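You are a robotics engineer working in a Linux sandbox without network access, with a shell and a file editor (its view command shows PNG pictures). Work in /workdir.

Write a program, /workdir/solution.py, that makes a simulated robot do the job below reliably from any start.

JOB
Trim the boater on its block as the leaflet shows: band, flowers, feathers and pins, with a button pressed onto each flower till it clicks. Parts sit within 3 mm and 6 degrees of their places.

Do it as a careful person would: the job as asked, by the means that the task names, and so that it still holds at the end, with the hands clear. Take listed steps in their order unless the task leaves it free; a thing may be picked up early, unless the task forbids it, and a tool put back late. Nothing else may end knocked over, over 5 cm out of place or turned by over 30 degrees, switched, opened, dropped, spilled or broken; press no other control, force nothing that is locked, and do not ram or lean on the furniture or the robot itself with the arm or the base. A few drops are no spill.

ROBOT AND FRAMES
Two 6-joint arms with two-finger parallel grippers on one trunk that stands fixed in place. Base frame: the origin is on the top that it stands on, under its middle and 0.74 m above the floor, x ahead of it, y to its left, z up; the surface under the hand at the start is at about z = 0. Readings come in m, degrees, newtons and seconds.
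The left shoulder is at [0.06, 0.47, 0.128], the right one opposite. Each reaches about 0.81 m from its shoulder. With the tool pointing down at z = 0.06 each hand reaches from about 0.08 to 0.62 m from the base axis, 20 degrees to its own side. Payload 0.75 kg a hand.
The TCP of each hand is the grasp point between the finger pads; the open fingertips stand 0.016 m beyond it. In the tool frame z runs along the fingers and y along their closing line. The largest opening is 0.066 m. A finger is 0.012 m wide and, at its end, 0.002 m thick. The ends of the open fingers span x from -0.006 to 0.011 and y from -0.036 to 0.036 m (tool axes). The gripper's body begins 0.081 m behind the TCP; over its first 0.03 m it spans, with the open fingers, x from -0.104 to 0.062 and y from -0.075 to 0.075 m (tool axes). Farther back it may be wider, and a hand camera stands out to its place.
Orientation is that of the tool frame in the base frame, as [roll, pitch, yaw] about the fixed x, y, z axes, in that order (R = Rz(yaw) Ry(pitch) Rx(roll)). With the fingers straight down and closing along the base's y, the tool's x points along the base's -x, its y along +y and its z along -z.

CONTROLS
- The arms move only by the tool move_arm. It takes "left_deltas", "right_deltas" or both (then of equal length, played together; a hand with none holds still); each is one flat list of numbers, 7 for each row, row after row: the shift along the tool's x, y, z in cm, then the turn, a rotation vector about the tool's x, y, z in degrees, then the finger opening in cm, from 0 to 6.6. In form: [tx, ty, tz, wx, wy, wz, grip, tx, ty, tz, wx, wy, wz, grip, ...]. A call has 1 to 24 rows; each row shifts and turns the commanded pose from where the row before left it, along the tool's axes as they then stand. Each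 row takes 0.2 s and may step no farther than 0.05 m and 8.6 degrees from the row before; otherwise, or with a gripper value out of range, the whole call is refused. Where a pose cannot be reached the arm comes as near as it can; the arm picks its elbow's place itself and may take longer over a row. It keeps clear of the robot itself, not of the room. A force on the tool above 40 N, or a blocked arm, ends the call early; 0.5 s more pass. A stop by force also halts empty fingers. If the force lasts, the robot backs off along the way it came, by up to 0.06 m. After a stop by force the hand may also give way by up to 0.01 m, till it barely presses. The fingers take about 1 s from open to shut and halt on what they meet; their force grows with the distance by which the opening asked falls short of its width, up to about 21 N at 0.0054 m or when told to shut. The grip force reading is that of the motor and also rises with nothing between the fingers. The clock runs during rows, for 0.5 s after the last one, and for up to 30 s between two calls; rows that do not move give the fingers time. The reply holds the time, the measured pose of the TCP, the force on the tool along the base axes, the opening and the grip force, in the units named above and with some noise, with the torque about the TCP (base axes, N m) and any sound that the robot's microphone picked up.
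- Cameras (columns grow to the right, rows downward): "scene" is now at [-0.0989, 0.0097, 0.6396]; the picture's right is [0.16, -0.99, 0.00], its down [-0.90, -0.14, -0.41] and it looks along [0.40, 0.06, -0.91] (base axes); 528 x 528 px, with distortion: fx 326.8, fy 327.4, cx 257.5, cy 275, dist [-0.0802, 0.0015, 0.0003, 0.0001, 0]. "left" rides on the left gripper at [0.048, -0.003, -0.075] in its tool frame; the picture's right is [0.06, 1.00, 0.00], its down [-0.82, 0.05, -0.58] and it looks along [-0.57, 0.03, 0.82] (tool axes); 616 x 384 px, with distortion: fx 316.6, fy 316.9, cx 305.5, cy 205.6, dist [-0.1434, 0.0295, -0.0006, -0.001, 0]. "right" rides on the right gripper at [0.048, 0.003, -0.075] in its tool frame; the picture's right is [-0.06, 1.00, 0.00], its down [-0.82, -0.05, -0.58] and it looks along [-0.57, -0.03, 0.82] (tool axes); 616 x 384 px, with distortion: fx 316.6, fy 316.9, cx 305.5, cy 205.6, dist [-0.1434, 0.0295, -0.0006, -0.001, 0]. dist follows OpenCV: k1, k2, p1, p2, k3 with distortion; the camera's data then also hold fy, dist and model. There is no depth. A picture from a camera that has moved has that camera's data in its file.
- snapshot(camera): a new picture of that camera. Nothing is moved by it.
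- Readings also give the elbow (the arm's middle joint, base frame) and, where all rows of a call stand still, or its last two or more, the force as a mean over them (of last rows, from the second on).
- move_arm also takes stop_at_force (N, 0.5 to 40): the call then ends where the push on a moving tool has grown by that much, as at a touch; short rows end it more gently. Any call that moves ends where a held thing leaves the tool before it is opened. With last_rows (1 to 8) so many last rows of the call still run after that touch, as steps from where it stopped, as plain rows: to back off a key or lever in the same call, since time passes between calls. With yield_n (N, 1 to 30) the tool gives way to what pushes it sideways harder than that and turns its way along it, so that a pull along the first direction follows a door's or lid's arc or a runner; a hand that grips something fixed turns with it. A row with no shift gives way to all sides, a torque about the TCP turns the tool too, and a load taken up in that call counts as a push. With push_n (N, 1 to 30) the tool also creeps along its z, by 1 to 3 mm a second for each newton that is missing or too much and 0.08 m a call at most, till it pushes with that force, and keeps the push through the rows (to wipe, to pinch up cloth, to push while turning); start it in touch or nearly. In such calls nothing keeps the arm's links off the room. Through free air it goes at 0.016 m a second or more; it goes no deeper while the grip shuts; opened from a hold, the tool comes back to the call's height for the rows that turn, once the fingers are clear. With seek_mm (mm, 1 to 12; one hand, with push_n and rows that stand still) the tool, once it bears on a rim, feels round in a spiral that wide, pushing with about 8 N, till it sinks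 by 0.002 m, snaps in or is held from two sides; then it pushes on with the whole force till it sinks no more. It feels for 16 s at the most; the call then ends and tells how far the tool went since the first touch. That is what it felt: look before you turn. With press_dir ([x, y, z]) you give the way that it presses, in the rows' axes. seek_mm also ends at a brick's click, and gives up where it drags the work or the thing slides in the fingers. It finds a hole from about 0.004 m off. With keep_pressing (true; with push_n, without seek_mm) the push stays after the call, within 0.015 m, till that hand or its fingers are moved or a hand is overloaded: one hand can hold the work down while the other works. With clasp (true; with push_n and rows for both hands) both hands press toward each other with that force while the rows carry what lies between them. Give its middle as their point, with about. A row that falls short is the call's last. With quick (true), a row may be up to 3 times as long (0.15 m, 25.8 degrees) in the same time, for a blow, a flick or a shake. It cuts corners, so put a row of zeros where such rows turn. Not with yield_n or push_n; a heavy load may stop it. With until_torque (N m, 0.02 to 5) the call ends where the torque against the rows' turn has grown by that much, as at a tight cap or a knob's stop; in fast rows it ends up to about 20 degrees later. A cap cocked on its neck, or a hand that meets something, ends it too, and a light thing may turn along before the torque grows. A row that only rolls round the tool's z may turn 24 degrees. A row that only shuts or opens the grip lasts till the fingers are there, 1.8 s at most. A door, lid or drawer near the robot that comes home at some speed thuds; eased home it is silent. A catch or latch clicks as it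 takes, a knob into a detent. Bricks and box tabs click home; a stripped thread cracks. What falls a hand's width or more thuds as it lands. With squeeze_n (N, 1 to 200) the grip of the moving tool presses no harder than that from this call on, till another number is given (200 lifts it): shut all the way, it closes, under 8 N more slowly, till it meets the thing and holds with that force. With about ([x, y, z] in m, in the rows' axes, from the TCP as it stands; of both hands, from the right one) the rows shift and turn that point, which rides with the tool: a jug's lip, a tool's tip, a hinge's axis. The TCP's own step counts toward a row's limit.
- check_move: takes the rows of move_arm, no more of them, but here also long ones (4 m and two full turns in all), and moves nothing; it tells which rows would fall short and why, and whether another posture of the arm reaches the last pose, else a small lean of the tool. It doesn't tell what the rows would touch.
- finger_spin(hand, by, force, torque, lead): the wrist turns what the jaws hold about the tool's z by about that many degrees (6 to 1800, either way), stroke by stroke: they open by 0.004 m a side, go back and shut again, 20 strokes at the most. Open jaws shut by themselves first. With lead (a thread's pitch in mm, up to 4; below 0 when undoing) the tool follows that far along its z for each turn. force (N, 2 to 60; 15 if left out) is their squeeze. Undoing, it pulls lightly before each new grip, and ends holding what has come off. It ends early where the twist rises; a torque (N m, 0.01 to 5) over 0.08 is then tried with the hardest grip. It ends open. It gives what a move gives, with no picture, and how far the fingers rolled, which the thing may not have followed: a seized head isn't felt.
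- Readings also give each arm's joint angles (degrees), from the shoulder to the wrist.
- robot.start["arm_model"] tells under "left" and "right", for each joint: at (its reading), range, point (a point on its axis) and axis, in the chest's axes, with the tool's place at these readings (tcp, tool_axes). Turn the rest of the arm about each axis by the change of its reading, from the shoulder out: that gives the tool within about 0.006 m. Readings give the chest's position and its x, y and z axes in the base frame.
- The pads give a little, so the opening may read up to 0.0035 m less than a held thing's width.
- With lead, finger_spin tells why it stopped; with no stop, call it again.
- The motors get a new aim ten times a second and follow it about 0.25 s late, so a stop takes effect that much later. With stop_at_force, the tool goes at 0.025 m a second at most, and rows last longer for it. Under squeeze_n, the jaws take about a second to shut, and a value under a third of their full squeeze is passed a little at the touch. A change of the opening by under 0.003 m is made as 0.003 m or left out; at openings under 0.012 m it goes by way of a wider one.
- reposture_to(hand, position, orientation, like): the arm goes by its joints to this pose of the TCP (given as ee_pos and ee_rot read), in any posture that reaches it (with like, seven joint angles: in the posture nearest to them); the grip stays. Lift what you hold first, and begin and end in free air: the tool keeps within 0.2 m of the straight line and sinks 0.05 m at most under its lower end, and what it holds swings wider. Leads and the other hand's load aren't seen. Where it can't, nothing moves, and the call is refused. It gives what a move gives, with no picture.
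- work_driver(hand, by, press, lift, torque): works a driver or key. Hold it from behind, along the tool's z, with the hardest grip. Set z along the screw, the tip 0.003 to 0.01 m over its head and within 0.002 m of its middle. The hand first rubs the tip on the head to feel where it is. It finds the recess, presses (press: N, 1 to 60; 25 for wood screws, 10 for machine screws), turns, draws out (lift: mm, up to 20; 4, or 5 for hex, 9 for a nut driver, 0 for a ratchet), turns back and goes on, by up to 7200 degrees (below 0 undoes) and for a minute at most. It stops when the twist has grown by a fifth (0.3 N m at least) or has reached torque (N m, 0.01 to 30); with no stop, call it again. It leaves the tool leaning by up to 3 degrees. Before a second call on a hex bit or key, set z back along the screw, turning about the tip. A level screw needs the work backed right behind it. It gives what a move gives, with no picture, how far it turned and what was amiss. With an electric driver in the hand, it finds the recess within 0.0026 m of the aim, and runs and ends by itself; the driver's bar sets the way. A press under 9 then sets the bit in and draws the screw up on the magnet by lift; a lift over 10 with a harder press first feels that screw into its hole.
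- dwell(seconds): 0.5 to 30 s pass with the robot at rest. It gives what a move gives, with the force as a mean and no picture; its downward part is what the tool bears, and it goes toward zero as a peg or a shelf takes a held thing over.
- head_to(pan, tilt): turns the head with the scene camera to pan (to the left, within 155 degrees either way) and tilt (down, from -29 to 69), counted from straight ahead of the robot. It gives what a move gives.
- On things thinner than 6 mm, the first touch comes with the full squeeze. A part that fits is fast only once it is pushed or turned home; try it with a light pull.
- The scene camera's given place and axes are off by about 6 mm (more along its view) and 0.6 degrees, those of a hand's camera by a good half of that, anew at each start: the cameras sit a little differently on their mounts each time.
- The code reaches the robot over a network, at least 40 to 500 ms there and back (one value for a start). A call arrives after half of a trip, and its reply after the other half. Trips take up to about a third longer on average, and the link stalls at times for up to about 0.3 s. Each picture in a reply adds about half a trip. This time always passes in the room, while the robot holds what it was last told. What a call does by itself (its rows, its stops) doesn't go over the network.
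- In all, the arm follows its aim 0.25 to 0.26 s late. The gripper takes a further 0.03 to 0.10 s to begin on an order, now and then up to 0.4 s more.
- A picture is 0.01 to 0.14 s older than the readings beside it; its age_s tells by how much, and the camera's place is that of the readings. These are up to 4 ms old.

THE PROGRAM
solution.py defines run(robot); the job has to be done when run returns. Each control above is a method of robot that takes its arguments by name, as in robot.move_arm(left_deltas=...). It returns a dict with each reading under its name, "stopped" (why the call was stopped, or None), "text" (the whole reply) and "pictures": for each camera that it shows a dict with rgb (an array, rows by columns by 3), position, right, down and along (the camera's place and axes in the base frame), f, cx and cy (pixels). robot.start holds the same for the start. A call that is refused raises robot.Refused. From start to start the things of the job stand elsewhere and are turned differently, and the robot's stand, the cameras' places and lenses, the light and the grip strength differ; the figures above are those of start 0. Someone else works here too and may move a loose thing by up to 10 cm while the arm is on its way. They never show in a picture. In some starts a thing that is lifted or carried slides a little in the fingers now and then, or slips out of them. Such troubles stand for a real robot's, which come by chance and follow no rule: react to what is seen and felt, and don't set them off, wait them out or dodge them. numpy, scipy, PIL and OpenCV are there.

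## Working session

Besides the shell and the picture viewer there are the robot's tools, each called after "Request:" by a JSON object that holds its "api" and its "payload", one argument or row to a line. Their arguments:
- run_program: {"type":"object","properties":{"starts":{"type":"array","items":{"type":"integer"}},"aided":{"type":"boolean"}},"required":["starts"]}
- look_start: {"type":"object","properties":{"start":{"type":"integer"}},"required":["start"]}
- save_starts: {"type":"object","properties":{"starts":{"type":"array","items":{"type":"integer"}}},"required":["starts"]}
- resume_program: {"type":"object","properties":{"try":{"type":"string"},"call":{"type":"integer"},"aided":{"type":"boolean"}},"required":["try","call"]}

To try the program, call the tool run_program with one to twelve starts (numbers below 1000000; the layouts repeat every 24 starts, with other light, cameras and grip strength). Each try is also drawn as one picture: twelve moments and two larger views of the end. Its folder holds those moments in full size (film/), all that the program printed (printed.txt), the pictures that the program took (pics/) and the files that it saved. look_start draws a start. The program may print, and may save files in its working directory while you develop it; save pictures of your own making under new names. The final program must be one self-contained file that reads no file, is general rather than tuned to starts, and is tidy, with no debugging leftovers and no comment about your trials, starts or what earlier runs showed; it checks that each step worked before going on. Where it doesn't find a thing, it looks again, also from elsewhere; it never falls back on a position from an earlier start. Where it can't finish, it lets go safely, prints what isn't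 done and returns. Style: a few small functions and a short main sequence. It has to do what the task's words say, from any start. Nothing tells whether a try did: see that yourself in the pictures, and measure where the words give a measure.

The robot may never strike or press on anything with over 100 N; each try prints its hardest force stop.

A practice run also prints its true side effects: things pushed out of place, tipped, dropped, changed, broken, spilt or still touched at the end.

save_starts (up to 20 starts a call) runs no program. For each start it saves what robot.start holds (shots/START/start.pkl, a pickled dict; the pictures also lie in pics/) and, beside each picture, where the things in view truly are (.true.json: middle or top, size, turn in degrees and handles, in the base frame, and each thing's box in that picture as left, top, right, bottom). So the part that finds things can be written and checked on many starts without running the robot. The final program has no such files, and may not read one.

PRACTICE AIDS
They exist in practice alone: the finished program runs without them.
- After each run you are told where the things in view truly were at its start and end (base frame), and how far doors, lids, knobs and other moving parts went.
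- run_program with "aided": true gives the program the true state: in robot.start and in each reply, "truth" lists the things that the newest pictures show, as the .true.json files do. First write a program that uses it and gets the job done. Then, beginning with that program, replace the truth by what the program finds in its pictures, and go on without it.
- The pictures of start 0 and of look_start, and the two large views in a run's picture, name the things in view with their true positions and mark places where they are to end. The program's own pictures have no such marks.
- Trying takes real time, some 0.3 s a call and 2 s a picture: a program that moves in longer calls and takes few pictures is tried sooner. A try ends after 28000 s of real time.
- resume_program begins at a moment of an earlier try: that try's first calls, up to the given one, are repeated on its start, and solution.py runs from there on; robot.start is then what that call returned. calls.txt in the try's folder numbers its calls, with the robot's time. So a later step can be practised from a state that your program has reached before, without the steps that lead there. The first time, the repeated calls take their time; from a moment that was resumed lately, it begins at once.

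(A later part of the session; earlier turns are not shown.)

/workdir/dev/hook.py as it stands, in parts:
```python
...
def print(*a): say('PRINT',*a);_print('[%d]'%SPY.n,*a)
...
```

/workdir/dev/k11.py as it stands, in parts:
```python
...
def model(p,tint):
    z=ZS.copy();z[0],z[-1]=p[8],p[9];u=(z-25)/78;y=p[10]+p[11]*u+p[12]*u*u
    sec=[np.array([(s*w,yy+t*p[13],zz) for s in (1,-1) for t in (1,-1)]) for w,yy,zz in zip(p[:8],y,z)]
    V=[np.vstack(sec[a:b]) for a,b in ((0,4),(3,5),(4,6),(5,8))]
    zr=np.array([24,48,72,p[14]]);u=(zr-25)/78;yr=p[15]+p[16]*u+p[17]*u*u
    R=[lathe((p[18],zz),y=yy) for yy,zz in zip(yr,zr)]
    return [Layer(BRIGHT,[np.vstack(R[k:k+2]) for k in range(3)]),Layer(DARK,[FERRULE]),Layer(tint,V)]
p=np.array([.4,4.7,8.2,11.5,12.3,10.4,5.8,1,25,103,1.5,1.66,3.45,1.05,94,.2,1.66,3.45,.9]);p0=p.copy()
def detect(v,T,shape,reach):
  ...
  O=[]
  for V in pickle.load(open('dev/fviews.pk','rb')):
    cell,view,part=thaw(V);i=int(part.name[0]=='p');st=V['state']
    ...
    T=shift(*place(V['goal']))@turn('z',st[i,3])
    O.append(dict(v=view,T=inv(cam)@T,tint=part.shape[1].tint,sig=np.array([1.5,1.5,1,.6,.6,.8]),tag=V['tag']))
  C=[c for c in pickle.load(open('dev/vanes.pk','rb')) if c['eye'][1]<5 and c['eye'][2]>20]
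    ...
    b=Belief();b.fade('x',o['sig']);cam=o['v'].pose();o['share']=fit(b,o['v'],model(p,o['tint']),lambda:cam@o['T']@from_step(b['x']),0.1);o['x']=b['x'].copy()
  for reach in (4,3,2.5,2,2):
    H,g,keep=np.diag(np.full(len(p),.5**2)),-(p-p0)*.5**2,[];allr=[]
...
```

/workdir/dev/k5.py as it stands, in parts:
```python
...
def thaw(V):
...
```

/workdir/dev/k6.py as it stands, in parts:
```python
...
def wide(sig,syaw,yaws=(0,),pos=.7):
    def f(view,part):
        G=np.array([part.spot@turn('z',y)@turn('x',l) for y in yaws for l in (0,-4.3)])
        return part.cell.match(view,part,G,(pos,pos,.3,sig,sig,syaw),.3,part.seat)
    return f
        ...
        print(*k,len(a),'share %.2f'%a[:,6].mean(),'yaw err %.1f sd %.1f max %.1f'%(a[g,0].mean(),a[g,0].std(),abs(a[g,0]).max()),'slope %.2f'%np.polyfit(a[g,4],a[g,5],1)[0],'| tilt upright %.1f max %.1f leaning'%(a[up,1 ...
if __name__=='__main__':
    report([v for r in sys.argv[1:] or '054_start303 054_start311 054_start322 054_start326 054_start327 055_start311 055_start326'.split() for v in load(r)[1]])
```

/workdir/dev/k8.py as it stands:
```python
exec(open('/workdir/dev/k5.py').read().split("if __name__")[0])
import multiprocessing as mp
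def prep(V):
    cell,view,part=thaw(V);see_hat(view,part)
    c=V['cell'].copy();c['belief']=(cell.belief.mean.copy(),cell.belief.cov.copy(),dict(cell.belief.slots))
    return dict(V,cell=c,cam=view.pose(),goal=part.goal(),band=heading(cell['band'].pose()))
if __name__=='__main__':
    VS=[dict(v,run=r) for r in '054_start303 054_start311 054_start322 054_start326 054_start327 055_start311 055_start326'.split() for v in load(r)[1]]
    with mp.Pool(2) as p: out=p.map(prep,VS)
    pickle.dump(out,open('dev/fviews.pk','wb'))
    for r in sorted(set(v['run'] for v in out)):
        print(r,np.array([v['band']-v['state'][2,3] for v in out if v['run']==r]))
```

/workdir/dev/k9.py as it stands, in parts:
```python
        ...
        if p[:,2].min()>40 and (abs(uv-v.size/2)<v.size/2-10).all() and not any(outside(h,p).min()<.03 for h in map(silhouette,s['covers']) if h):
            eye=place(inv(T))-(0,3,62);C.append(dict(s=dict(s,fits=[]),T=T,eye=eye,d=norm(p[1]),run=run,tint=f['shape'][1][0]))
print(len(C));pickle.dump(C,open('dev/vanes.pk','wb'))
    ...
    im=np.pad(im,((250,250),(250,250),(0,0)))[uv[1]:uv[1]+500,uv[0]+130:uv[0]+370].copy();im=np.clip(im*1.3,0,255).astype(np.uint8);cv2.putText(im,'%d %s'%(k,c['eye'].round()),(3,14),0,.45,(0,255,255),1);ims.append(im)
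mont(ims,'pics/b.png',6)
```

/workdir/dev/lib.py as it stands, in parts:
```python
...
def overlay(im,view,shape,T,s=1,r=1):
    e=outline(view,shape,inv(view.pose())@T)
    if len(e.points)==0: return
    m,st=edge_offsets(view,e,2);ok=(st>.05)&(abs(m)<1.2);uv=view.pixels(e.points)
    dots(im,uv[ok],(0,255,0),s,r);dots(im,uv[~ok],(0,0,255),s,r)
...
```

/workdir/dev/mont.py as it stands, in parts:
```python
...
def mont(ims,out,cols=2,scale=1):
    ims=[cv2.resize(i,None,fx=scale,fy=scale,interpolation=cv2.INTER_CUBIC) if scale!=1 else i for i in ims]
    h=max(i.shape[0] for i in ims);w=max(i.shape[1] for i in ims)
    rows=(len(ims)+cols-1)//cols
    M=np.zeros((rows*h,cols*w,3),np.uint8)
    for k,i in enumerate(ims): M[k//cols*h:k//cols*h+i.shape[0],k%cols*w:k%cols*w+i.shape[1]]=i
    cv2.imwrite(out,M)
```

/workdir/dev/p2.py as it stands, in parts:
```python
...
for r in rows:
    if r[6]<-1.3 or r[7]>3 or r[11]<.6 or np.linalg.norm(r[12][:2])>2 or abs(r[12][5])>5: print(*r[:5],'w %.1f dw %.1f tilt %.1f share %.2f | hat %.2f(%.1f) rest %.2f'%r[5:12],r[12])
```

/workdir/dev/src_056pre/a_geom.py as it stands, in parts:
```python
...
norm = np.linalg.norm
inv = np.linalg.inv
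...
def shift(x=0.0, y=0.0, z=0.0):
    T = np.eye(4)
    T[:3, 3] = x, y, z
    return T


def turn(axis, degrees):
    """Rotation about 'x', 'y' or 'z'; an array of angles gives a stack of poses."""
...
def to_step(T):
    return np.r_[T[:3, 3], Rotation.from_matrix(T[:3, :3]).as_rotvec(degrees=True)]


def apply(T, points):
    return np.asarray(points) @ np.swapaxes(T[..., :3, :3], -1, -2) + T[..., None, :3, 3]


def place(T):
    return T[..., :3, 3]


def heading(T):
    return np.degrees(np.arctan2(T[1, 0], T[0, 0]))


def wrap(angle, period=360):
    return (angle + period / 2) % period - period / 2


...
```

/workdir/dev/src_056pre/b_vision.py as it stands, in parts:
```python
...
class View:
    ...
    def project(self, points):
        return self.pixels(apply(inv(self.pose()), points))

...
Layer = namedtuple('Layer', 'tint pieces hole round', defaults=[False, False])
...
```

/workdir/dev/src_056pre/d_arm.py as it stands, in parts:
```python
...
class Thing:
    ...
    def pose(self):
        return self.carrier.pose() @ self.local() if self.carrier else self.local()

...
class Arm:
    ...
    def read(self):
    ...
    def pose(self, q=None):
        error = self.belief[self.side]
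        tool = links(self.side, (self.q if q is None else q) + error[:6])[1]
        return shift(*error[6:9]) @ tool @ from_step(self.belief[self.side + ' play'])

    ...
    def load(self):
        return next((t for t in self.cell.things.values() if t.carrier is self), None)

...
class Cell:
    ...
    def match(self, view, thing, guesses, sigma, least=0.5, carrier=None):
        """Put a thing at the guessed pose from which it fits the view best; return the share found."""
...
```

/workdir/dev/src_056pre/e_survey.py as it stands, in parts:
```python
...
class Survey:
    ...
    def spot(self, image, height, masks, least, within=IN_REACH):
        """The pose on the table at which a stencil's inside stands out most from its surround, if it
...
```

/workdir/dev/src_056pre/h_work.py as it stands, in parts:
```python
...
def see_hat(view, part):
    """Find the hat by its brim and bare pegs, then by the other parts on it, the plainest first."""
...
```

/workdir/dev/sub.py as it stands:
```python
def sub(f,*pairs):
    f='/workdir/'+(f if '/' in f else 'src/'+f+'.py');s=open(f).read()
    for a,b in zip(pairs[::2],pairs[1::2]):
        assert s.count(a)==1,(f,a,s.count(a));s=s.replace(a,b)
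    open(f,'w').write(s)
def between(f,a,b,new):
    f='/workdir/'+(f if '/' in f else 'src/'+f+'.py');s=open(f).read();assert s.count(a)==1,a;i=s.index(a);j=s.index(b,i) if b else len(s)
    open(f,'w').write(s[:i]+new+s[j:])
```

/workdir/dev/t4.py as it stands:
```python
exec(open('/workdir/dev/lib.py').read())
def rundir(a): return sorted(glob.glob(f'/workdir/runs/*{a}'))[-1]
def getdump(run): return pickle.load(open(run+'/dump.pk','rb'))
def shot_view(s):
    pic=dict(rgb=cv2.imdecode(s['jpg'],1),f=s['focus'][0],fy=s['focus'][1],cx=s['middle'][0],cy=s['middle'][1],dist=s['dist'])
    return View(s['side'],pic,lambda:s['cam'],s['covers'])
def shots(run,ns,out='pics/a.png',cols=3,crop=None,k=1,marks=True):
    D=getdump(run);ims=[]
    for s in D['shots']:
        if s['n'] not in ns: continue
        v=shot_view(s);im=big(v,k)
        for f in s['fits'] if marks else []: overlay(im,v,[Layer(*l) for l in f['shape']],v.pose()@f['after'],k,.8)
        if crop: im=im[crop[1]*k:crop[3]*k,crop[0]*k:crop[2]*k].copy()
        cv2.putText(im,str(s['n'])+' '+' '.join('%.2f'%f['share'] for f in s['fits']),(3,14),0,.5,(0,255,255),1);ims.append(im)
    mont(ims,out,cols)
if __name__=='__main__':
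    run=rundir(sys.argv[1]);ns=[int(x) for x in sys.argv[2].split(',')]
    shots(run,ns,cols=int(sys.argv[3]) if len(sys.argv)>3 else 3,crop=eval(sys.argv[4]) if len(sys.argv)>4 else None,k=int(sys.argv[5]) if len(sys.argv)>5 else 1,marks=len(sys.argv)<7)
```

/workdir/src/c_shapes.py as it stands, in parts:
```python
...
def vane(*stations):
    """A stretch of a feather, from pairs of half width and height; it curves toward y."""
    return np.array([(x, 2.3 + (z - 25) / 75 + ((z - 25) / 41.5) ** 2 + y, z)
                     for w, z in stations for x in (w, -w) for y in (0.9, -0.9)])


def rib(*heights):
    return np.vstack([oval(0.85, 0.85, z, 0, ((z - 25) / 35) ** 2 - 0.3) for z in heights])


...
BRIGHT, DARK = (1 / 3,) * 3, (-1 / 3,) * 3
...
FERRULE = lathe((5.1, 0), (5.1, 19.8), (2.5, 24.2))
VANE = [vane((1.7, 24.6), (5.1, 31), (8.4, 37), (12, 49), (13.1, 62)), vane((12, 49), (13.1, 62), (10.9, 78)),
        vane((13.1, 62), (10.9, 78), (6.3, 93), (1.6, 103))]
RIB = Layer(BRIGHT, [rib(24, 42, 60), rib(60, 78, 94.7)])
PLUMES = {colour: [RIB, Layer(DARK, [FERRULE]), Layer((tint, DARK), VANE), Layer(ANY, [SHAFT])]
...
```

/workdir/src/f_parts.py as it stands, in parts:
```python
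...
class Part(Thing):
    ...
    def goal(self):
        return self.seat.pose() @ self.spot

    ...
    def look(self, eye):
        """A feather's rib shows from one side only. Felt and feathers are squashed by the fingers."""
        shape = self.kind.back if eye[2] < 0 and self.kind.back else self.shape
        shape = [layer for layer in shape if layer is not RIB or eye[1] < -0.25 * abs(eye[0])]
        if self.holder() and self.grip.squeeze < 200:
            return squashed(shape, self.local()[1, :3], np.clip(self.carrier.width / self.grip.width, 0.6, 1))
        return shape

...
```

```bash
cd /workdir; cat > dev/k7.py <<'P'
exec(open('/workdir/dev/k6.py').read().split("if __name__=='__main__':\n    report")[0])
VS=pickle.load(open('dev/fviews.pk','rb'))
print(collections.Counter(v['state'][k,4] for v in VS for k in (0,1)))
ims=[]
for V in [v for v in VS if v['tag']==sys.argv[1]][int(sys.argv[2])::int(sys.argv[3])][:12]:
    cell,view,part=thaw(V);see_hat(view,part);sh=wide(2.5,10)(view,part);st=V['state'];k=int(part.name[0]=='p')
    B=shift(*st[2,:3])@turn('z',st[2,3])@shift(-4.4,0,-13);G=B@part.spot;d=apply(inv(G),[st[k,:3]])[0]-(0,1.4,41.5)
    off=to_step(inv(part.goal())@part.pose());print(V['run'],part.name[0],'true mid off',d,'yaw',wrap(st[k,3]-st[2,3]-90),'tilt',st[k,4],'est',off,'eye',place(inv(part.pose())@view.pose()))
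    S=4;im=big(view,S);overlay(im,view,part.look(place(inv(part.pose())@view.pose())),part.pose(),S,1.2);c=view.project([apply(part.goal(),[(0,0,62)])[0]])[0].astype(int)*S
    H=230 if sys.argv[1]!='out15' else 300
    im=np.pad(im,((300,300),(0,0),(0,0)))[c[1]-H+300:c[1]+H+300,c[0]-125:c[0]+125].copy();cv2.putText(im,'true %d est %.0f'%(wrap(st[k,3]-st[2,3]-90),off[5]),(3,14),0,.5,(0,255,255),1);ims.append(im)
mont(ims,'pics/b.png',6)
P
python3 dev/k7.py out0 0 4
```

```text
Counter({np.float64(0.0): 206, np.float64(5.0): 42, np.float64(1.0): 8, np.float64(4.0): 2})
054_start303 g true mid off [ 0.  -0.3  0.5] yaw 1.0 tilt 0.0 est [-0.6 -0.2 -0.   0.5  0.1  5.3] eye [-11.2 -57.9 215.4]
054_start311 g true mid off [-0.6  0.   0.5] yaw 11.0 tilt 0.0 est [ 0.6  0.3 -0.   0.2  0.1 12.3] eye [-17.6 -52.3 207.7]
054_start322 g true mid off [-1.   0.7  0.5] yaw 5.0 tilt 0.0 est [-0.6  0.  -0.   0.3  0.1  6.2] eye [ -6.  -53.2 208.3]
054_start326 g true mid off [-1.5  4.3  0.5] yaw -6.0 tilt 5.0 est [-1.  -1.7 -0.  -5.3 -1.2  4.9] eye [ -4.4 -73.4 201.2]
054_start326 g true mid off [ 0.  -0.3  0.5] yaw -7.0 tilt 0.0 est [-1.  -0.9 -0.   0.3 -0.1 -1.5] eye [ -4.2 -56.5 207.4]
055_start311 g true mid off [-2.5  3.7  0.5] yaw 1.0 tilt 5.0 est [-0.7 -0.8 -0.  -5.1 -0.9 10.5] eye [-12.6 -84.  226.7]
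055_start311 g true mid off [-0.6  0.6  0.5] yaw -6.0 tilt 0.0 est [-0.8 -0.5 -0.  -2.7  0.2  0.7] eye [-12.3 -66.9 231.1]
055_start311 g true mid off [-0.7 -0.4  0.5] yaw 7.0 tilt 0.0 est [-0.3 -0.4  0.  -3.  -0.4  9.9] eye [-17.5 -67.7 232.1]
055_start311 g true mid off [0.4 0.6 0.5] yaw 6.0 tilt 0.0 est [-0.2  0.6  0.  -3.5 -0.1  9.9] eye [-15.9 -70.1 230.8]
055_start326 g true mid off [-1.1  0.3  0.5] yaw 24.0 tilt 0.0 est [-4.3 -1.4 -0.1  0.2 -0.2 23.3] eye [-31.1 -57.9 236.5]
055_start326 g true mid off [ 0.9 -0.7  0.5] yaw -11.0 tilt 0.0 est [-0.5 -1.8 -0.1 -1.3  0.4 -2.3] eye [ -3.1 -71.5 233.4]
055_start326 g true mid off [-0.1  0.3  0.5] yaw 3.0 tilt 0.0 est [-0.3  0.3  0.  -0.4 -0.1  9.3] eye [-20.8 -65.1 235.8]
```

View /workdir/pics/b.png

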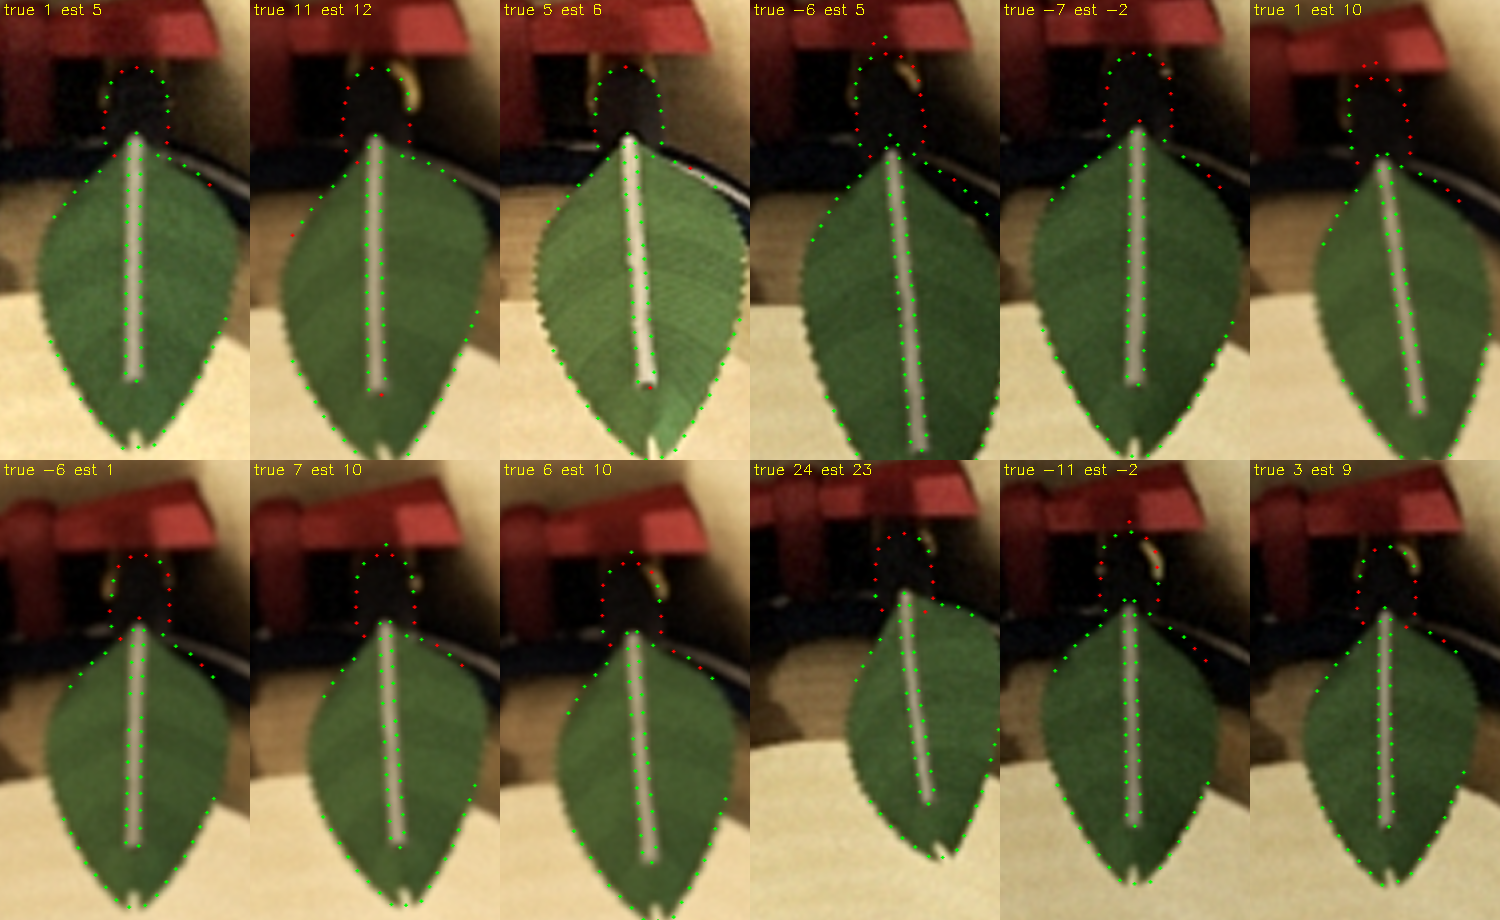

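```bash
cd /workdir; python3 - <<'P'
exec(open('dev/sub.py').read())
sub('c_shapes',
"""VANE = [vane((1.7, 24.6), (5.1, 31), (8.4, 37), (12, 49), (13.1, 62)), vane((12, 49), (13.1, 62), (10.9, 78)),
        vane((13.1, 62), (10.9, 78), (6.3, 93), (1.6, 103))]
""","""VANE = [vane((1.7, 24.6), (5.1, 31), (8.4, 37), (12, 49), (13.1, 62)),
        vane((13.1, 62), (10.9, 78), (6.3, 93), (1.6, 103))]
""")
P
cat > dev/k6.py <<'P'
exec(open('/workdir/dev/k5.py').read().split("if __name__")[0])
import collections,multiprocessing as mp
def one(V):
    cell,view,part=thaw(V);out=[];saved=cell.belief.mean.copy(),cell.belief.cov.copy();shape=part.shape
    for mode in MODES:
        cell.belief.mean,cell.belief.cov=saved[0].copy(),saved[1].copy();part.shape=shape
        ok=MODES[mode](view,part);st=V['state']
        k=int(part.name[0]=='p');T=part.pose();off=to_step(inv(part.goal())@T);hat=heading(cell['hat'].pose())
        out.append((V['tag'],mode,wrap(heading(T)-hat-(st[k,3]-st[3,3]-90)),np.hypot(*off[3:5]),st[k,4],wrap(heading(cell['band'].pose())-hat-(st[2,3]-st[3,3]-90)),wrap(st[k,3]-st[2,3]-90),off[5],ok,k,norm(apply(inv(part.goal())@T,[(0,0,41)])[0,:2])))
    return out
def wide(sig,syaw,yaws=(0,),pos=.7,dark=1,rib=1):
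    def f(view,part):
        S=list(part.shape);S[2]=S[2]._replace(tint=(S[2].tint[0],np.multiply(DARK,dark)));part.shape=S[1-rib:]
        G=np.array([part.spot@turn('z',y)@turn('x',l) for y in yaws for l in (0,-4.3)])
        return part.cell.match(view,part,G,(pos,pos,.3,sig,sig,syaw),.3,part.seat)
    return f
MODES={'d1':wide(2.5,10),'d.4':wide(2.5,10,dark=.4),'d0':wide(2.5,10,dark=0),'d.4norib':wide(2.5,10,dark=.4,rib=0)}
def report(VS):
    with mp.Pool(2) as p: out=sum(p.map(one,VS),[])
    R=collections.defaultdict(list)
    for o in out: R[o[:2]].append(o[2:])
    for k in sorted(R):
        a=np.array(R[k],float);up=a[:,2]<2;g=abs(a[:,4])<15
        print(*k,len(a),'share %.2f'%a[:,6].mean(),'yaw err %.1f/%.1f sd %.1f max %.1f'%(a[g&(a[:,7]==0),0].mean(),a[g&(a[:,7]==1),0].mean(),a[g,0].std(),abs(a[g,0]).max()),'slope %.2f'%np.polyfit(a[g,4],a[g,5],1)[0],'| tilt up %.1f max %.1f lean min %.1f | mid up %.1f max %.1f lean min %.1f'%(a[up,1].mean(),a[up,1].max(),a[~up,1].min(),a[up,8].mean(),a[up,8].max(),a[~up,8].min()),'| band %.1f sd %.1f'%(a[:,3].mean(),a[:,3].std()))
if __name__=='__main__':
    report(pickle.load(open('dev/fviews.pk','rb')))
P
export OMP_NUM_THREADS=1; python3 dev/k8.py > /dev/null; time python3 dev/k6.py
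```

```text
out-15 d.4 37 share 0.78 yaw err -0.3/1.6 sd 1.2 max 2.7 slope 1.00 | tilt up 2.0 max 5.2 lean min 4.1 | mid up 1.3 max 3.6 lean min 3.7 | band 0.2 sd 0.4
out-15 d.4norib 37 share 0.58 yaw err -0.3/0.3 sd 3.2 max 11.0 slope 0.75 | tilt up 3.0 max 5.6 lean min 4.3 | mid up 1.5 max 4.9 lean min 2.7 | band 0.2 sd 0.4
out-15 d0 37 share 0.86 yaw err -0.8/1.5 sd 1.2 max 2.8 slope 0.98 | tilt up 1.4 max 3.6 lean min 4.1 | mid up 1.3 max 3.6 lean min 3.7 | band 0.2 sd 0.4
out-15 d1 37 share 0.79 yaw err -0.0/1.6 sd 1.3 max 3.7 slope 0.94 | tilt up 1.9 max 5.2 lean min 4.3 | mid up 1.4 max 3.5 lean min 3.8 | band 0.2 sd 0.4
out0 d.4 48 share 0.90 yaw err 2.3/-0.4 sd 1.9 max 5.4 slope 1.02 | tilt up 1.2 max 3.6 lean min 4.6 | mid up 1.2 max 3.6 lean min 3.3 | band 0.1 sd 0.7
out0 d.4norib 48 share 0.81 yaw err 4.0/-3.5 sd 4.6 max 12.6 slope 1.11 | tilt up 1.4 max 4.5 lean min 5.2 | mid up 1.2 max 3.2 lean min 2.9 | band 0.0 sd 0.8
out0 d0 48 share 0.85 yaw err 2.3/0.9 sd 1.2 max 4.4 slope 1.05 | tilt up 1.2 max 3.8 lean min 4.4 | mid up 1.2 max 3.5 lean min 3.5 | band 0.1 sd 0.7
out0 d1 48 share 0.88 yaw err 4.4/-1.8 sd 3.7 max 8.0 slope 0.99 | tilt up 1.4 max 4.0 lean min 4.8 | mid up 1.2 max 3.4 lean min 3.1 | band 0.0 sd 0.7
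out15 d.4 44 share 0.91 yaw err 2.0/2.1 sd 0.9 max 4.1 slope 1.06 | tilt up 1.3 max 3.7 lean min 4.3 | mid up 1.3 max 3.7 lean min 3.5 | band 0.1 sd 0.5
out15 d.4norib 44 share 0.85 yaw err 2.3/2.4 sd 1.4 max 4.4 slope 1.03 | tilt up 1.5 max 3.5 lean min 4.4 | mid up 1.3 max 3.7 lean min 3.4 | band 0.1 sd 0.5
out15 d0 44 share 0.85 yaw err 2.1/2.1 sd 1.1 max 4.5 slope 1.10 | tilt up 1.4 max 3.8 lean min 4.6 | mid up 1.3 max 3.8 lean min 3.3 | band 0.1 sd 0.5
out15 d1 44 share 0.91 yaw err 1.9/2.2 sd 0.9 max 3.9 slope 1.07 | tilt up 1.3 max 3.6 lean min 4.3 | mid up 1.3 max 3.7 lean min 3.4 | band 0.1 sd 0.5
real	1m37.628s
user	3m4.105s
sys	0m0.277s
```

```bash
cd /workdir; export OMP_NUM_THREADS=1; python3 - <<'P'
exec(open('dev/sub.py').read())
sub('dev/k11.py',"""    sec=[np.array([(s*w,yy+t*p[13],zz) for s in (1,-1) for t in (1,-1)]) for w,yy,zz in zip(p[:8],y,z)]
    V=[np.vstack(sec[a:b]) for a,b in ((0,4),(3,5),(4,6),(5,8))]""","""    sec=[np.array([(s*w+p[22]+p[23]*uu,yy+t*p[13]+s*w*(p[19]+p[20]*(uu-.5))/20,zz+s*w*p[21]/12) for s in (1,-1) for t in (1,-1)]) for w,yy,zz,uu in zip(p[:8],y,z,u)]
    V=[np.vstack(sec[a:b]) for a,b in ((0,5),(4,8))]""",
"p=np.array([.4,4.7,8.2,11.5,12.3,10.4,5.8,1,25,103,1.5,1.66,3.45,1.05,94,.2,1.66,3.45,.9])","p=np.array([1.71, 5.13, 8.4, 12.0, 13.13, 10.87, 6.31, 1.6, 24.59, 103.12, 2.31, 1.04, 3.52, 0.85, 94.77, -0.29, -0.09, 5.05, 0.85,0,0,0,0,0])",
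"Layer(tint,V)]","Layer(tint if np.ndim(tint)==0 else (tint[0],np.multiply(DARK,.3)),V)]",
"for reach in (4,3,2.5,2,2):","for reach in (4,3,2.5,2,2,2,2):")
sub('dev/k9.py',"C.append(dict(s=dict(s,fits=[]),T=T,eye=eye","C.append(dict(s=dict(s,fits=[]),T=T,eye=eye")
P
time python3 dev/k11.py
```

```text
145Traceback (most recent call last):
  File "/workdir/dev/k11.py", line 31, in <module>
    b=Belief();b.fade('x',o['sig']);cam=o['v'].pose();o['share']=fit(b,o['v'],model(p,o['tint']),lambda:cam@o['T']@from_step(b['x']),0.1);o['x']=b['x'].copy()
                                                                 ~~~^^^^^^^^^^^^^^^^^^^^^^^^^^^^^^^^^^^^^^^^^^^^^^^^^^^^^^^^^^^^^^^^^^^^^
  File "/workdir/src/b_vision.py", line 188, in fit
    edges = outline(view, shape, T)
  File "/workdir/src/b_vision.py", line 125, in outline
    found.append((points[seen], normals[k][seen], np.broadcast_to(layer.tint, (seen.sum(), 2, 3)),
                                                  ~~~~~~~~~~~~~~~^^^^^^^^^^^^^^^^^^^^^^^^^^^^^^^^
    return _broadcast_to(array, shape, subok=subok, readonly=True)
    array = np.array(array, copy=None, subok=subok)
ValueError: setting an array element with a sequence. The requested array has an inhomogeneous shape after 1 dimensions. The detected shape was (2,) + inhomogeneous part.

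real	0m2.348s
user	0m1.770s
sys	0m0.541s
```

```bash
cd /workdir; export OMP_NUM_THREADS=1; sed -i 's/tint=part.shape\[1\].tint/tint=part.shape[2].tint/' dev/k11.py; time python3 dev/k11.py
```

```text
145
4 [1.09, 5.55, 8.28, 11.92, 13.14, 10.85, 6.36, 1.6, 23.79, 103.13, 2.37, 0.99, 3.8, 0.79, 94.94, -0.23, -0.2, 5.21, 0.84, 0.06, -0.03, 0.19, -0.11, 0.04] 0.2871262290372769
3 [2.01, 5.13, 8.24, 11.89, 13.14, 10.85, 6.38, 1.62, 25.02, 103.15, 2.33, 1.17, 3.66, 0.78, 95.04, -0.23, -0.37, 5.32, 0.84, 0.08, 0.02, 0.25, -0.13, 0.04] 0.2670179056613283
2.5 [2.08, 5.01, 8.25, 11.9, 13.15, 10.86, 6.4, 1.63, 24.87, 103.14, 2.32, 1.11, 3.73, 0.74, 95.09, -0.24, -0.48, 5.37, 0.84, 0.08, 0.07, 0.27, -0.14, 0.04] 0.2561902001489063
2 [2.13, 5.13, 8.29, 11.93, 13.15, 10.87, 6.41, 1.66, 25.21, 103.13, 2.33, 1.14, 3.68, 0.71, 95.13, -0.26, -0.62, 5.46, 0.84, 0.09, 0.14, 0.3, -0.13, 0.03] 0.24843738967152948
2 [1.48, 5.32, 8.33, 11.96, 13.16, 10.88, 6.42, 1.67, 24.22, 103.11, 2.34, 1.07, 3.79, 0.67, 95.13, -0.26, -0.67, 5.5, 0.84, 0.08, 0.14, 0.31, -0.13, 0.03] 0.24429051247030992
2 [1.97, 5.17, 8.37, 11.97, 13.16, 10.88, 6.42, 1.68, 24.64, 103.13, 2.34, 1.13, 3.69, 0.66, 95.17, -0.27, -0.75, 5.51, 0.84, 0.08, 0.15, 0.31, -0.13, 0.02] 0.24392673433287504
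2 [2.17, 9.4, 8.45, 12.02, 13.17, 10.89, 6.45, 1.68, 25.06, 103.16, 2.42, 0.88, 3.88, 0.61, 95.22, -0.27, -0.79, 5.52, 0.84, 0.06, 0.02, 0.3, -0.12, 0.03] 0.2423861735879328
out-15 [ 0.   0.2 -0.1 -0.1 -0.1 -0. ] [0.4 0.5 0.3 0.3 0.2 0.3]
out15 [-0.   0.   0.1 -0.1  0.   0.1] [0.9 0.3 0.6 0.3 0.1 0.1]
side [ 0.2  0.1 -0.7 -0.   0.8 -0.4] [0.7 0.5 0.8 0.4 1.2 1.1]
out0 [-0.1  0.2 -0.   0.1  0.  -0. ] [0.3 0.4 0.5 0.3 0.1 0.2]
real	0m17.661s
user	0m17.329s
sys	0m0.327s
```

```bash
cd /workdir; export OMP_NUM_THREADS=1; python3 - <<'P'
exec(open('dev/sub.py').read())
sub('c_shapes',
"""    return np.array([(x, 2.3 + (z - 25) / 75 + ((z - 25) / 41.5) ** 2 + y, z)
                     for w, z in stations for x in (w, -w) for y in (0.9, -0.9)])
""","""    return np.array([(x - 0.1, 2.3 + (z - 25) / 71 + ((z - 25) / 40.3) ** 2 + y, z + x / 39)
                     for w, z in stations for x in (w, -w) for y in (0.8, -0.8)])
""","((z - 25) / 35) ** 2 - 0.3","((z - 30) / 33.3) ** 2 - 0.3","rib(60, 78, 94.7)","rib(60, 78, 95)")
sub('dev/k6.py',"MODES={'d1':wide(2.5,10),'d.4':wide(2.5,10,dark=.4),'d0':wide(2.5,10,dark=0),'d.4norib':wide(2.5,10,dark=.4,rib=0)}","MODES={'d1':wide(2.5,10),'d.3':wide(2.5,10,dark=.3),'d.3w1':wide(1.2,6,dark=.3,pos=.4)}",
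"    R=collections.defaultdict(list)\n","    R=collections.defaultdict(list)\n    for n,o in enumerate(out):\n        if o[1]=='d.3' and o[4]<2 and (o[3]>2.8 or o[10]>2.5): print(n//len(MODES),VS[n//len(MODES)]['run'],o[0],np.array(o[2:]),'band true',wrap(VS[n//len(MODES)]['state'][2,3]-VS[n//len(MODES)]['state'][3,3]))\n")
P
time python3 dev/k6.py
```

```text
61 055_start311 out0 [-0.3  2.8  0.   0.2 -6.  -6.5  0.9  1.   2.7] band true 0.0
62 055_start311 out-15 [ 1.3  3.7  0.   0.6 -6.  -5.3  0.7  1.   2.9] band true 0.0
63 055_start311 out15 [ 0.4  3.7  0.   0.4 -6.  -6.   0.9  1.   2.5] band true 0.0
66 055_start311 out15 [ 0.6  2.9  0.   0.5 -6.  -5.9  0.9  0.   2.4] band true 0.0
67 055_start311 out0 [-1.6  3.2  0.   0.4 -3.  -5.   0.9  1.   2.7] band true 0.0
68 055_start311 out-15 [ 0.7  4.9  0.   0.4 -3.  -2.8  0.7  1.   2.8] band true 0.0
69 055_start311 out15 [ 1.   3.6  0.   0.3 -3.  -2.3  0.9  1.   2.7] band true 0.0
70 055_start311 out0 [ 0.5  3.5  0.   0.  -2.  -1.5  0.9  0.   3.5] band true 0.0
71 055_start311 out-15 [-1.3  4.   0.   0.3 -2.  -3.5  0.8  0.   3.5] band true 0.0
72 055_start311 out15 [ 0.1  4.   0.   0.4 -2.  -2.3  0.9  0.   3.9] band true 0.0
73 055_start311 out0 [ 0.3  3.   0.  -0.6  8.   8.8  0.9  1.   2.3] band true 0.0
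75 055_start311 out15 [0.7 3.4 0.  0.2 8.  8.5 0.9 1.  2.4] band true 0.0
79 055_start311 out0 [  1.1   2.6   0.    0.2 -15.  -14.1   0.9   1.    2.8] band true 0.0
80 055_start311 out-15 [  0.8   2.6   0.    0.6 -15.  -14.8   0.9   1.    2.9] band true 0.0
81 055_start311 out15 [  0.4   3.2   0.    0.6 -15.  -15.2   0.9   1.    2.5] band true 0.0
83 055_start311 out-15 [-0.5  2.8  0.   0.2  1.   0.3  0.8  0.   1.9] band true 0.0
86 055_start311 out-15 [2.1 3.6 0.  0.8 7.  8.3 0.7 1.  2.4] band true 0.0
87 055_start311 out15 [1.3 3.1 0.  0.5 7.  7.7 0.9 1.  2.5] band true 0.0
88 055_start311 out0 [2.2 2.9 0.  0.5 6.  7.7 0.9 0.  2.8] band true 0.0
89 055_start311 out-15 [0.8 4.4 0.  0.5 6.  6.3 0.7 0.  2.6] band true 0.0
90 055_start311 out15 [0.8 3.2 0.  0.6 6.  6.2 0.9 0.  2.9] band true 0.0
91 055_start311 out0 [-0.2  3.2  0.   1.1  4.   2.7  0.9  1.   2.7] band true 0.0
92 055_start311 out-15 [1.5 4.1 0.  0.8 4.  4.7 0.9 1.  2.8] band true 0.0
93 055_start311 out15 [1.4 3.2 0.  0.7 4.  4.7 0.9 1.  2.5] band true 0.0
113 055_start326 out15 [ 1.1  0.4  0.  -2.1 -7.  -3.8  0.9  1.   3.1] band true 0.0
out-15 d.3 37 share 0.80 yaw err -0.7/1.2 sd 1.1 max 2.1 slope 1.01 | tilt up 1.8 max 4.9 lean min 4.0 | mid up 1.2 max 3.5 lean min 3.7 | band 0.2 sd 0.4
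out-15 d.3w1 37 share 0.80 yaw err -0.7/1.1 sd 1.1 max 2.0 slope 0.98 | tilt up 1.5 max 4.0 lean min 3.8 | mid up 1.2 max 3.1 lean min 3.4 | band 0.2 sd 0.4
out-15 d1 37 share 0.81 yaw err -0.3/1.1 sd 1.3 max 3.2 slope 0.93 | tilt up 1.8 max 5.2 lean min 4.1 | mid up 1.3 max 3.4 lean min 3.7 | band 0.2 sd 0.4
out0 d.3 48 share 0.91 yaw err 1.0/-0.5 sd 1.2 max 2.9 slope 1.02 | tilt up 1.2 max 3.5 lean min 4.5 | mid up 1.2 max 3.5 lean min 3.3 | band 0.1 sd 0.7
out0 d.3w1 48 share 0.91 yaw err 1.0/-0.2 sd 1.0 max 2.8 slope 0.99 | tilt up 1.2 max 3.9 lean min 3.6 | mid up 1.1 max 3.3 lean min 2.9 | band 0.1 sd 0.7
out0 d1 48 share 0.89 yaw err 2.8/-2.3 sd 3.2 max 8.1 slope 0.98 | tilt up 1.3 max 3.8 lean min 4.5 | mid up 1.2 max 3.2 lean min 3.2 | band 0.1 sd 0.7
out15 d.3 44 share 0.92 yaw err 0.4/0.6 sd 0.8 max 2.2 slope 1.00 | tilt up 1.4 max 4.0 lean min 4.3 | mid up 1.3 max 3.9 lean min 3.5 | band 0.1 sd 0.5
out15 d.3w1 44 share 0.91 yaw err 0.4/0.6 sd 0.7 max 2.0 slope 0.97 | tilt up 1.3 max 3.8 lean min 4.2 | mid up 1.2 max 3.0 lean min 3.4 | band 0.1 sd 0.5
out15 d1 44 share 0.92 yaw err 0.4/0.6 sd 0.7 max 2.1 slope 1.01 | tilt up 1.4 max 3.6 lean min 4.2 | mid up 1.3 max 3.6 lean min 3.4 | band 0.1 sd 0.5
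real	1m13.190s
user	2m19.426s
sys	0m0.195s
```

```bash
cd /workdir; export OMP_NUM_THREADS=1; cat > dev/k7.py <<'P'
exec(open('/workdir/dev/k6.py').read().split("if __name__=='__main__':\n    report")[0])
VS=pickle.load(open('dev/fviews.pk','rb'))
for n in (2,6,12,48,54,57,60,63,69,75,87,96,101,113,125):
    V=VS[n];cell,view,part=thaw(V);wide(2.5,10,dark=.3)(view,part);st=V['state']
    print(n,V['run'],V['tag'],'feather',to_step(part.pose())[3:5],st[int(part.name[0]=='p'),4],'band',to_step(inv(cell['band'].goal())@cell['band'].pose()),'hat',to_step(cell['hat'].pose())[:5]-np.r_[st[3,:2],0,0,0],'arm',cell.belief[V['side']][:9])
P
python3 dev/k7.py
```

```text
2 054_start303 out15 feather [ 0.3 -0. ] 0.0 band [-1.2  0.5 -0.3 -0.  -0.2 -0.2] hat [-4.3  2.1 -0.1 -0.1  0.1] arm [-0.2 -0.1 -0.1  1.6  0.1  1.8 -1.7 -0.4 -1.1]
6 054_start311 out15 feather [-5.1 -1.8] 5.0 band [-1.5  0.5 -0.1 -0.  -0.1  0.3] hat [-4.   1.7 -0.1 -0.2  0. ] arm [ 0.2  0.  -0.2  1.2 -0.   2.4 -1.7 -1.1 -1.2]
12 054_start311 out15 feather [-0.   0.1] 0.0 band [-0.2  1.1 -0.3  0.1 -0.   0.5] hat [-3.9  1.2 -0.  -0.1 -0.1] arm [ 0.   0.1 -0.2  1.2 -0.1  2.3 -2.4 -0.6 -0.5]
48 054_start327 out0 feather [0.4 0.1] 0.0 band [-1.3 -0.  -0.2 -0.  -0.2 -0.4] hat [-3.  -1.6 -0.1 -0.1  0.2] arm [-0.7 -0.  -0.   1.6  0.1  1.8 -4.7 -1.9 -0.6]
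54 055_start311 out15 feather [-4.8 -1.8] 5.0 band [-0.7  0.5 -0.1 -0.1 -0.2  0.2] hat [ 1.5 -0.3 -0.2 -0.2  0.1] arm [ 0.1  0.1 -0.4  1.2  0.1  2.4  3.3 -2.8 -1.2]
57 055_start311 out15 feather [-0.3  0.1] 0.0 band [-0.8  0.4 -0.1 -0.  -0.2  0.1] hat [ 1.8 -0.3 -0.1 -0.2  0.2] arm [ 0.1  0.1 -0.3  1.2  0.1  2.4  3.2 -2.8 -0.9]
60 055_start311 out15 feather [-0.3  0.2] 0.0 band [-1.4  0.5 -0.6 -0.1  0.3  0.3] hat [ 1.8 -0.5 -0.3 -0.2  0.1] arm [ 0.1  0.1 -0.3  1.2  0.   2.4  3.3 -2.7 -0.8]
63 055_start311 out15 feather [-1.8  0.1] 0.0 band [-2.7 -0.  -0.2 -0.   1.8  0.4] hat [ 1.7 -0.1 -0.2  0.1  0.2] arm [ 0.2 -0.1 -0.1  1.2  0.   2.5  4.2 -2.7 -1.5]
69 055_start311 out15 feather [-1.5  0.3] 0.0 band [-3.  -0.1 -0.1 -0.   2.2  0.4] hat [ 1.4 -0.3 -0.3 -0.1  0.2] arm [ 0.2 -0.1 -0.2  1.2  0.   2.5  4.2 -2.7 -1.5]
75 055_start311 out15 feather [-1.3  0.5] 0.0 band [-3.  -0.4  0.   0.   2.2  0.2] hat [ 1.5 -0.2 -0.1 -0.2  0.1] arm [ 0.1 -0.  -0.2  1.2  0.   2.5  4.  -2.8 -1.2]
87 055_start311 out15 feather [-1.1  0.2] 0.0 band [-2.6 -0.4  1.1 -0.2  2.2  0.6] hat [ 1.7 -0.2 -0.  -0.2  0.1] arm [ 0.2 -0.  -0.2  1.2  0.   2.5  4.2 -2.8 -1.3]
96 055_start326 out15 feather [0.2 0. ] 0.0 band [-0.3  1.  -0.3 -0.1 -0.1  0.4] hat [-9.7 -0.3 -0.1  0.   0. ] arm [ 0.7  0.   0.4 -1.5  2.1 -0.2  0.9 -1.9 -0.7]
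101 055_start326 out15 feather [-0.9  0.4] 0.0 band [-0.5 -0.3 -0.4 -0.   0.3  1. ] hat [-9.5 -0.9 -0.2 -0.   0.2] arm [ 0.7  0.1  0.3 -1.5  2.1 -0.3  0.6 -1.9 -0.5]
113 055_start326 out15 feather [-0.1  0.2] 0.0 band [-0.3  0.1 -0.8 -0.3 -0.2 -2.2] hat [-10.   -0.7  -0.3   0.    0.2] arm [ 0.7  0.1  0.3 -1.5  2.1 -0.2  0.6 -1.9 -0.6]
125 055_start326 out-15 feather [-4.3 -2.2] 5.0 band [-0.9 -0.1  0.1  0.2  0.7  3.2] hat [-9.3 -1.1  0.2 -0.1  0.4] arm [ 0.6  0.1  0.2 -1.5  2.2 -0.3  0.2 -1.8 -0.8]
```

```bash
cd /workdir; export OMP_NUM_THREADS=1; cat > dev/k7.py <<'P'
exec(open('/workdir/dev/k6.py').read().split("if __name__=='__main__':\n    report")[0])
VS=pickle.load(open('dev/fviews.pk','rb'));ims=[]
for n in (58,60,61,63,87):
    V=VS[n];print(n,V['tag'],V['state'].tolist())
    cell,view,part=thaw(V)
    if n in(60,87):
        im=big(view,2)
        for t in 'hat','band': overlay(im,view,cell[t].shape,cell[t].pose(),2,1.3)
        ims.append(im[:600,250:1000])
mont(ims,'pics/b.png',2)
P
python3 dev/k7.py
```

```text
58 out0 [[278.0, -124.0, 93.0, 7.0, 0.0], [317.0, -118.0, 93.0, -3.0, 5.0], [293.0, -34.0, 38.0, -87.0, 0.0], [292.0, -30.0, 55.0, -87.0, 0.0]]
60 out15 [[278.0, -124.0, 93.0, 7.0, 0.0], [317.0, -118.0, 93.0, -3.0, 5.0], [293.0, -34.0, 38.0, -87.0, 0.0], [292.0, -30.0, 55.0, -87.0, 0.0]]
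61 out0 [[278.0, -123.0, 93.0, -3.0, 1.0], [316.0, -121.0, 93.0, -3.0, 0.0], [293.0, -35.0, 38.0, -87.0, 0.0], [292.0, -30.0, 55.0, -87.0, 0.0]]
63 out15 [[278.0, -123.0, 93.0, -3.0, 1.0], [316.0, -121.0, 93.0, -3.0, 0.0], [293.0, -35.0, 38.0, -87.0, 0.0], [292.0, -30.0, 55.0, -87.0, 0.0]]
87 out15 [[278.0, -123.0, 93.0, 9.0, 1.0], [315.0, -121.0, 93.0, 10.0, 0.0], [292.0, -34.0, 38.0, -87.0, 0.0], [292.0, -30.0, 55.0, -87.0, 0.0]]
```

View /workdir/pics/b.png

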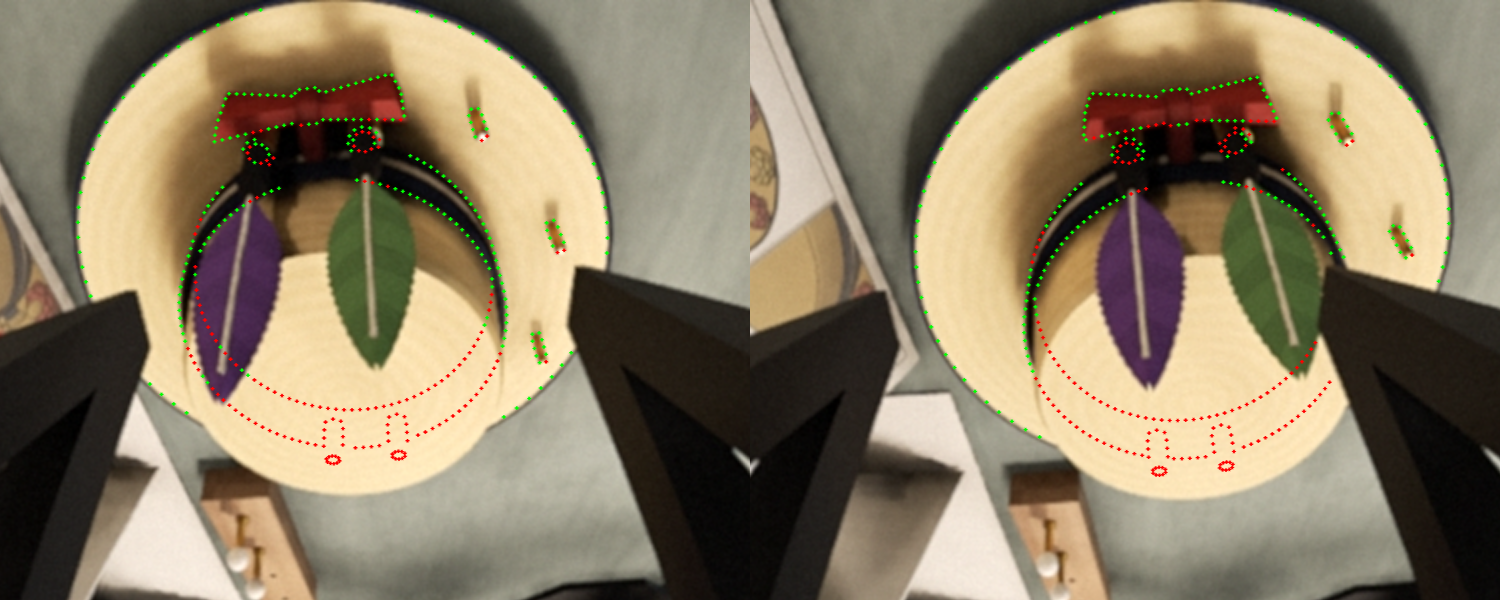

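```bash
cd /workdir; ls runs/055_start342 runs/054_start342; grep -n -B7 -A3 "PRINT" runs/055_start342/log.txt | head -40 | sed -E 's/ 0\.[0-4][0-9]\(0\.0\)/ ./g; s/ +/ /g' | cut -c1-200
```

```text
runs/054_start342:
calls.txt
film
film.png
pics
printed.txt
solution.py

runs/055_start342:
calls.txt
dump.pk
film
film.png
log.txt
pics
printed.txt
solution.py
52-[114] descend left -0.6 [ 0.8 0. 0.2 -0.1 0.4 0.1] [0.9, -0.6, 3.4]
53-[115] closed 3.0 [-0.5 0.5 2.1 0.3 0.3 0.1]
54-[117] hold l . . 0.51(0.4) green feather [416.7 401. 85.2] yaw -109.0 tilt 0.9 TRUE [423. 391. 126.] -110.0 1 | in hand [-0.5 0.5 2.1 0.3 0.3 0.1] w3.0
55-[117] meeting 15 8.6 [150. 0. 170.] 105.00000000000001
56-[121] hold l . . 0.51(0.4) green feather [149.1 1.1 166.1] yaw 104.9 tilt 0.9 TRUE [148. -7. 208.] 105.0 1 | in hand [-0.5 0.5 2.1 0.3 0.3 0.1] w3.0
57-[124] glance r . . . green feather [149.4 -0.2 166.9] yaw 104.9 tilt 0.8 TRUE [148. -8. 208.] 105.0 1
58-[125] glance r . . . green feather [149.4 -0.2 166.9] yaw 104.9 tilt 0.8 TRUE [148. -8. 208.] 105.0 1
59:[125] PRINT the right hand does not see the green feather; trying again
60-[128] meeting 15 8.1 [150. 0. 170.] 105.00000000000001
61-[129] hold l . . . green feather [150.2 -0.1 168.5] yaw 105.0 tilt 0.9 TRUE [149. -8. 210.] 106.0 1 | in hand [-0.5 0.5 2.1 0.3 0.3 0.1] w3.0
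62-[132] glance r . . . green feather [149.9 -0. 170. ] yaw 105.0 tilt 0.8 TRUE [149. -8. 212.] 106.0 1
63-[133] glance r . . . green feather [149.9 -0. 170. ] yaw 105.0 tilt 0.8 TRUE [149. -8. 212.] 106.0 1
64:[133] PRINT the right hand does not see the green feather; trying again
65-[136] meeting 15 8.1 [150. 0. 170.] 105.00000000000001
66-[137] hold l . . . green feather [150.3 0.5 171.2] yaw 105.0 tilt 0.8 TRUE [149. -7. 213.] 106.0 2 | in hand [-0.5 0.5 2.1 0.3 0.3 0.1] w3.0
67-[140] glance r . . . green feather [150.3 0.5 171.8] yaw 105.0 tilt 0.8 TRUE [149. -7. 213.] 106.0 2
68-[141] glance r . . . green feather [150.3 0.5 171.8] yaw 105.0 tilt 0.8 TRUE [149. -7. 213.] 106.0 2
69:[141] PRINT the right hand does not see the green feather; trying again
70-[144] meeting 15 8.1 [150. 0. 170.] 105.00000000000001
71-[145] hold l . . . green feather [149. 0.9 169.5] yaw 104.9 tilt 0.7 TRUE [148. -7. 211.] 106.0 1 | in hand [-0.5 0.5 2.1 0.3 0.3 0.1] w3.0
72-[148] glance r . . . green feather [149.3 1.4 168.3] yaw 105.0 tilt 0.7 TRUE [148. -6. 210.] 106.0 1
73-[149] glance r . . . green feather [149.3 1.4 168.3] yaw 105.0 tilt 0.7 TRUE [148. -6. 210.] 106.0 1
74:[149] PRINT the right hand does not see the green feather; trying again
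75-[152] meeting 15 8.1 [150. 0. 170.] 105.00000000000001
76-[153] hold l . . . green feather [150.7 1.6 166.5] yaw 104.9 tilt 1.0 TRUE [149. -6. 208.] 106.0 2 | in hand [-0.5 0.5 2.1 0.3 0.3 0.1] w3.0
77-[156] glance r . . . green feather [151. 0.7 167.3] yaw 105.0 tilt 0.9 TRUE [149. -7. 209.] 106.0 2
78-[157] glance r . . . green feather [151. 0.7 167.3] yaw 105.0 tilt 0.9 TRUE [149. -7. 209.] 106.0 2
79:[157] PRINT the right hand does not see the green feather; trying again
80-[160] meeting 15 8.1 [150. 0. 170.] 105.00000000000001
81-[161] hold l . . . green feather [150. 0.4 168.1] yaw 105.1 tilt 0.9 TRUE [149. -7. 210.] 106.0 1 | in hand [-0.5 0.5 2.1 0.3 0.3 0.1] w3.0
82-[164] glance r . . . green feather [150.1 0.2 169.8] yaw 105.0 tilt 0.7 TRUE [149. -8. 211.] 106.0 1
83-[165] glance r . . . green feather [150.1 0.2 169.8] yaw 105.0 tilt 0.7 TRUE [149. -8. 211.] 106.0 1
84:[165] PRINT the right hand does not see the green feather; trying again
85-[168] meeting 15 8.1 [150. 0. 170.] 105.00000000000001
86-[169] hold l . . . green feather [151. 0.5 170.2] yaw 105.1 tilt 1.0 TRUE [150. -7. 212.] 106.0 2 | in hand [-0.5 0.5 2.1 0.3 0.3 0.1] w3.0
87-[172] glance r . . . green feather [150.8 0.9 170.2] yaw 105.0 tilt 1.0 TRUE [149. -7. 212.] 106.0 2
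88-[173] glance r . . . green feather [150.8 0.9 170.2] yaw 105.0 tilt 1.0 TRUE [149. -7. 212.] 106.0 2
89:[173] PRINT the right hand does not see the green feather; trying again
90-[176] meeting 15 8.1 [150. 0. 170.] 105.00000000000001
91-[177] hold l . . . green feather [150.8 1.1 170.6] yaw 105.1 tilt 0.9 TRUE [149. -7. 212.] 106.0 2 | in hand [-0.5 0.5 2.1 0.3 0.3 0.1] w3.0
```

```bash
cd /workdir; python3 dev/t4.py 055_start342 121,124 2
```

```text
(no output)
```

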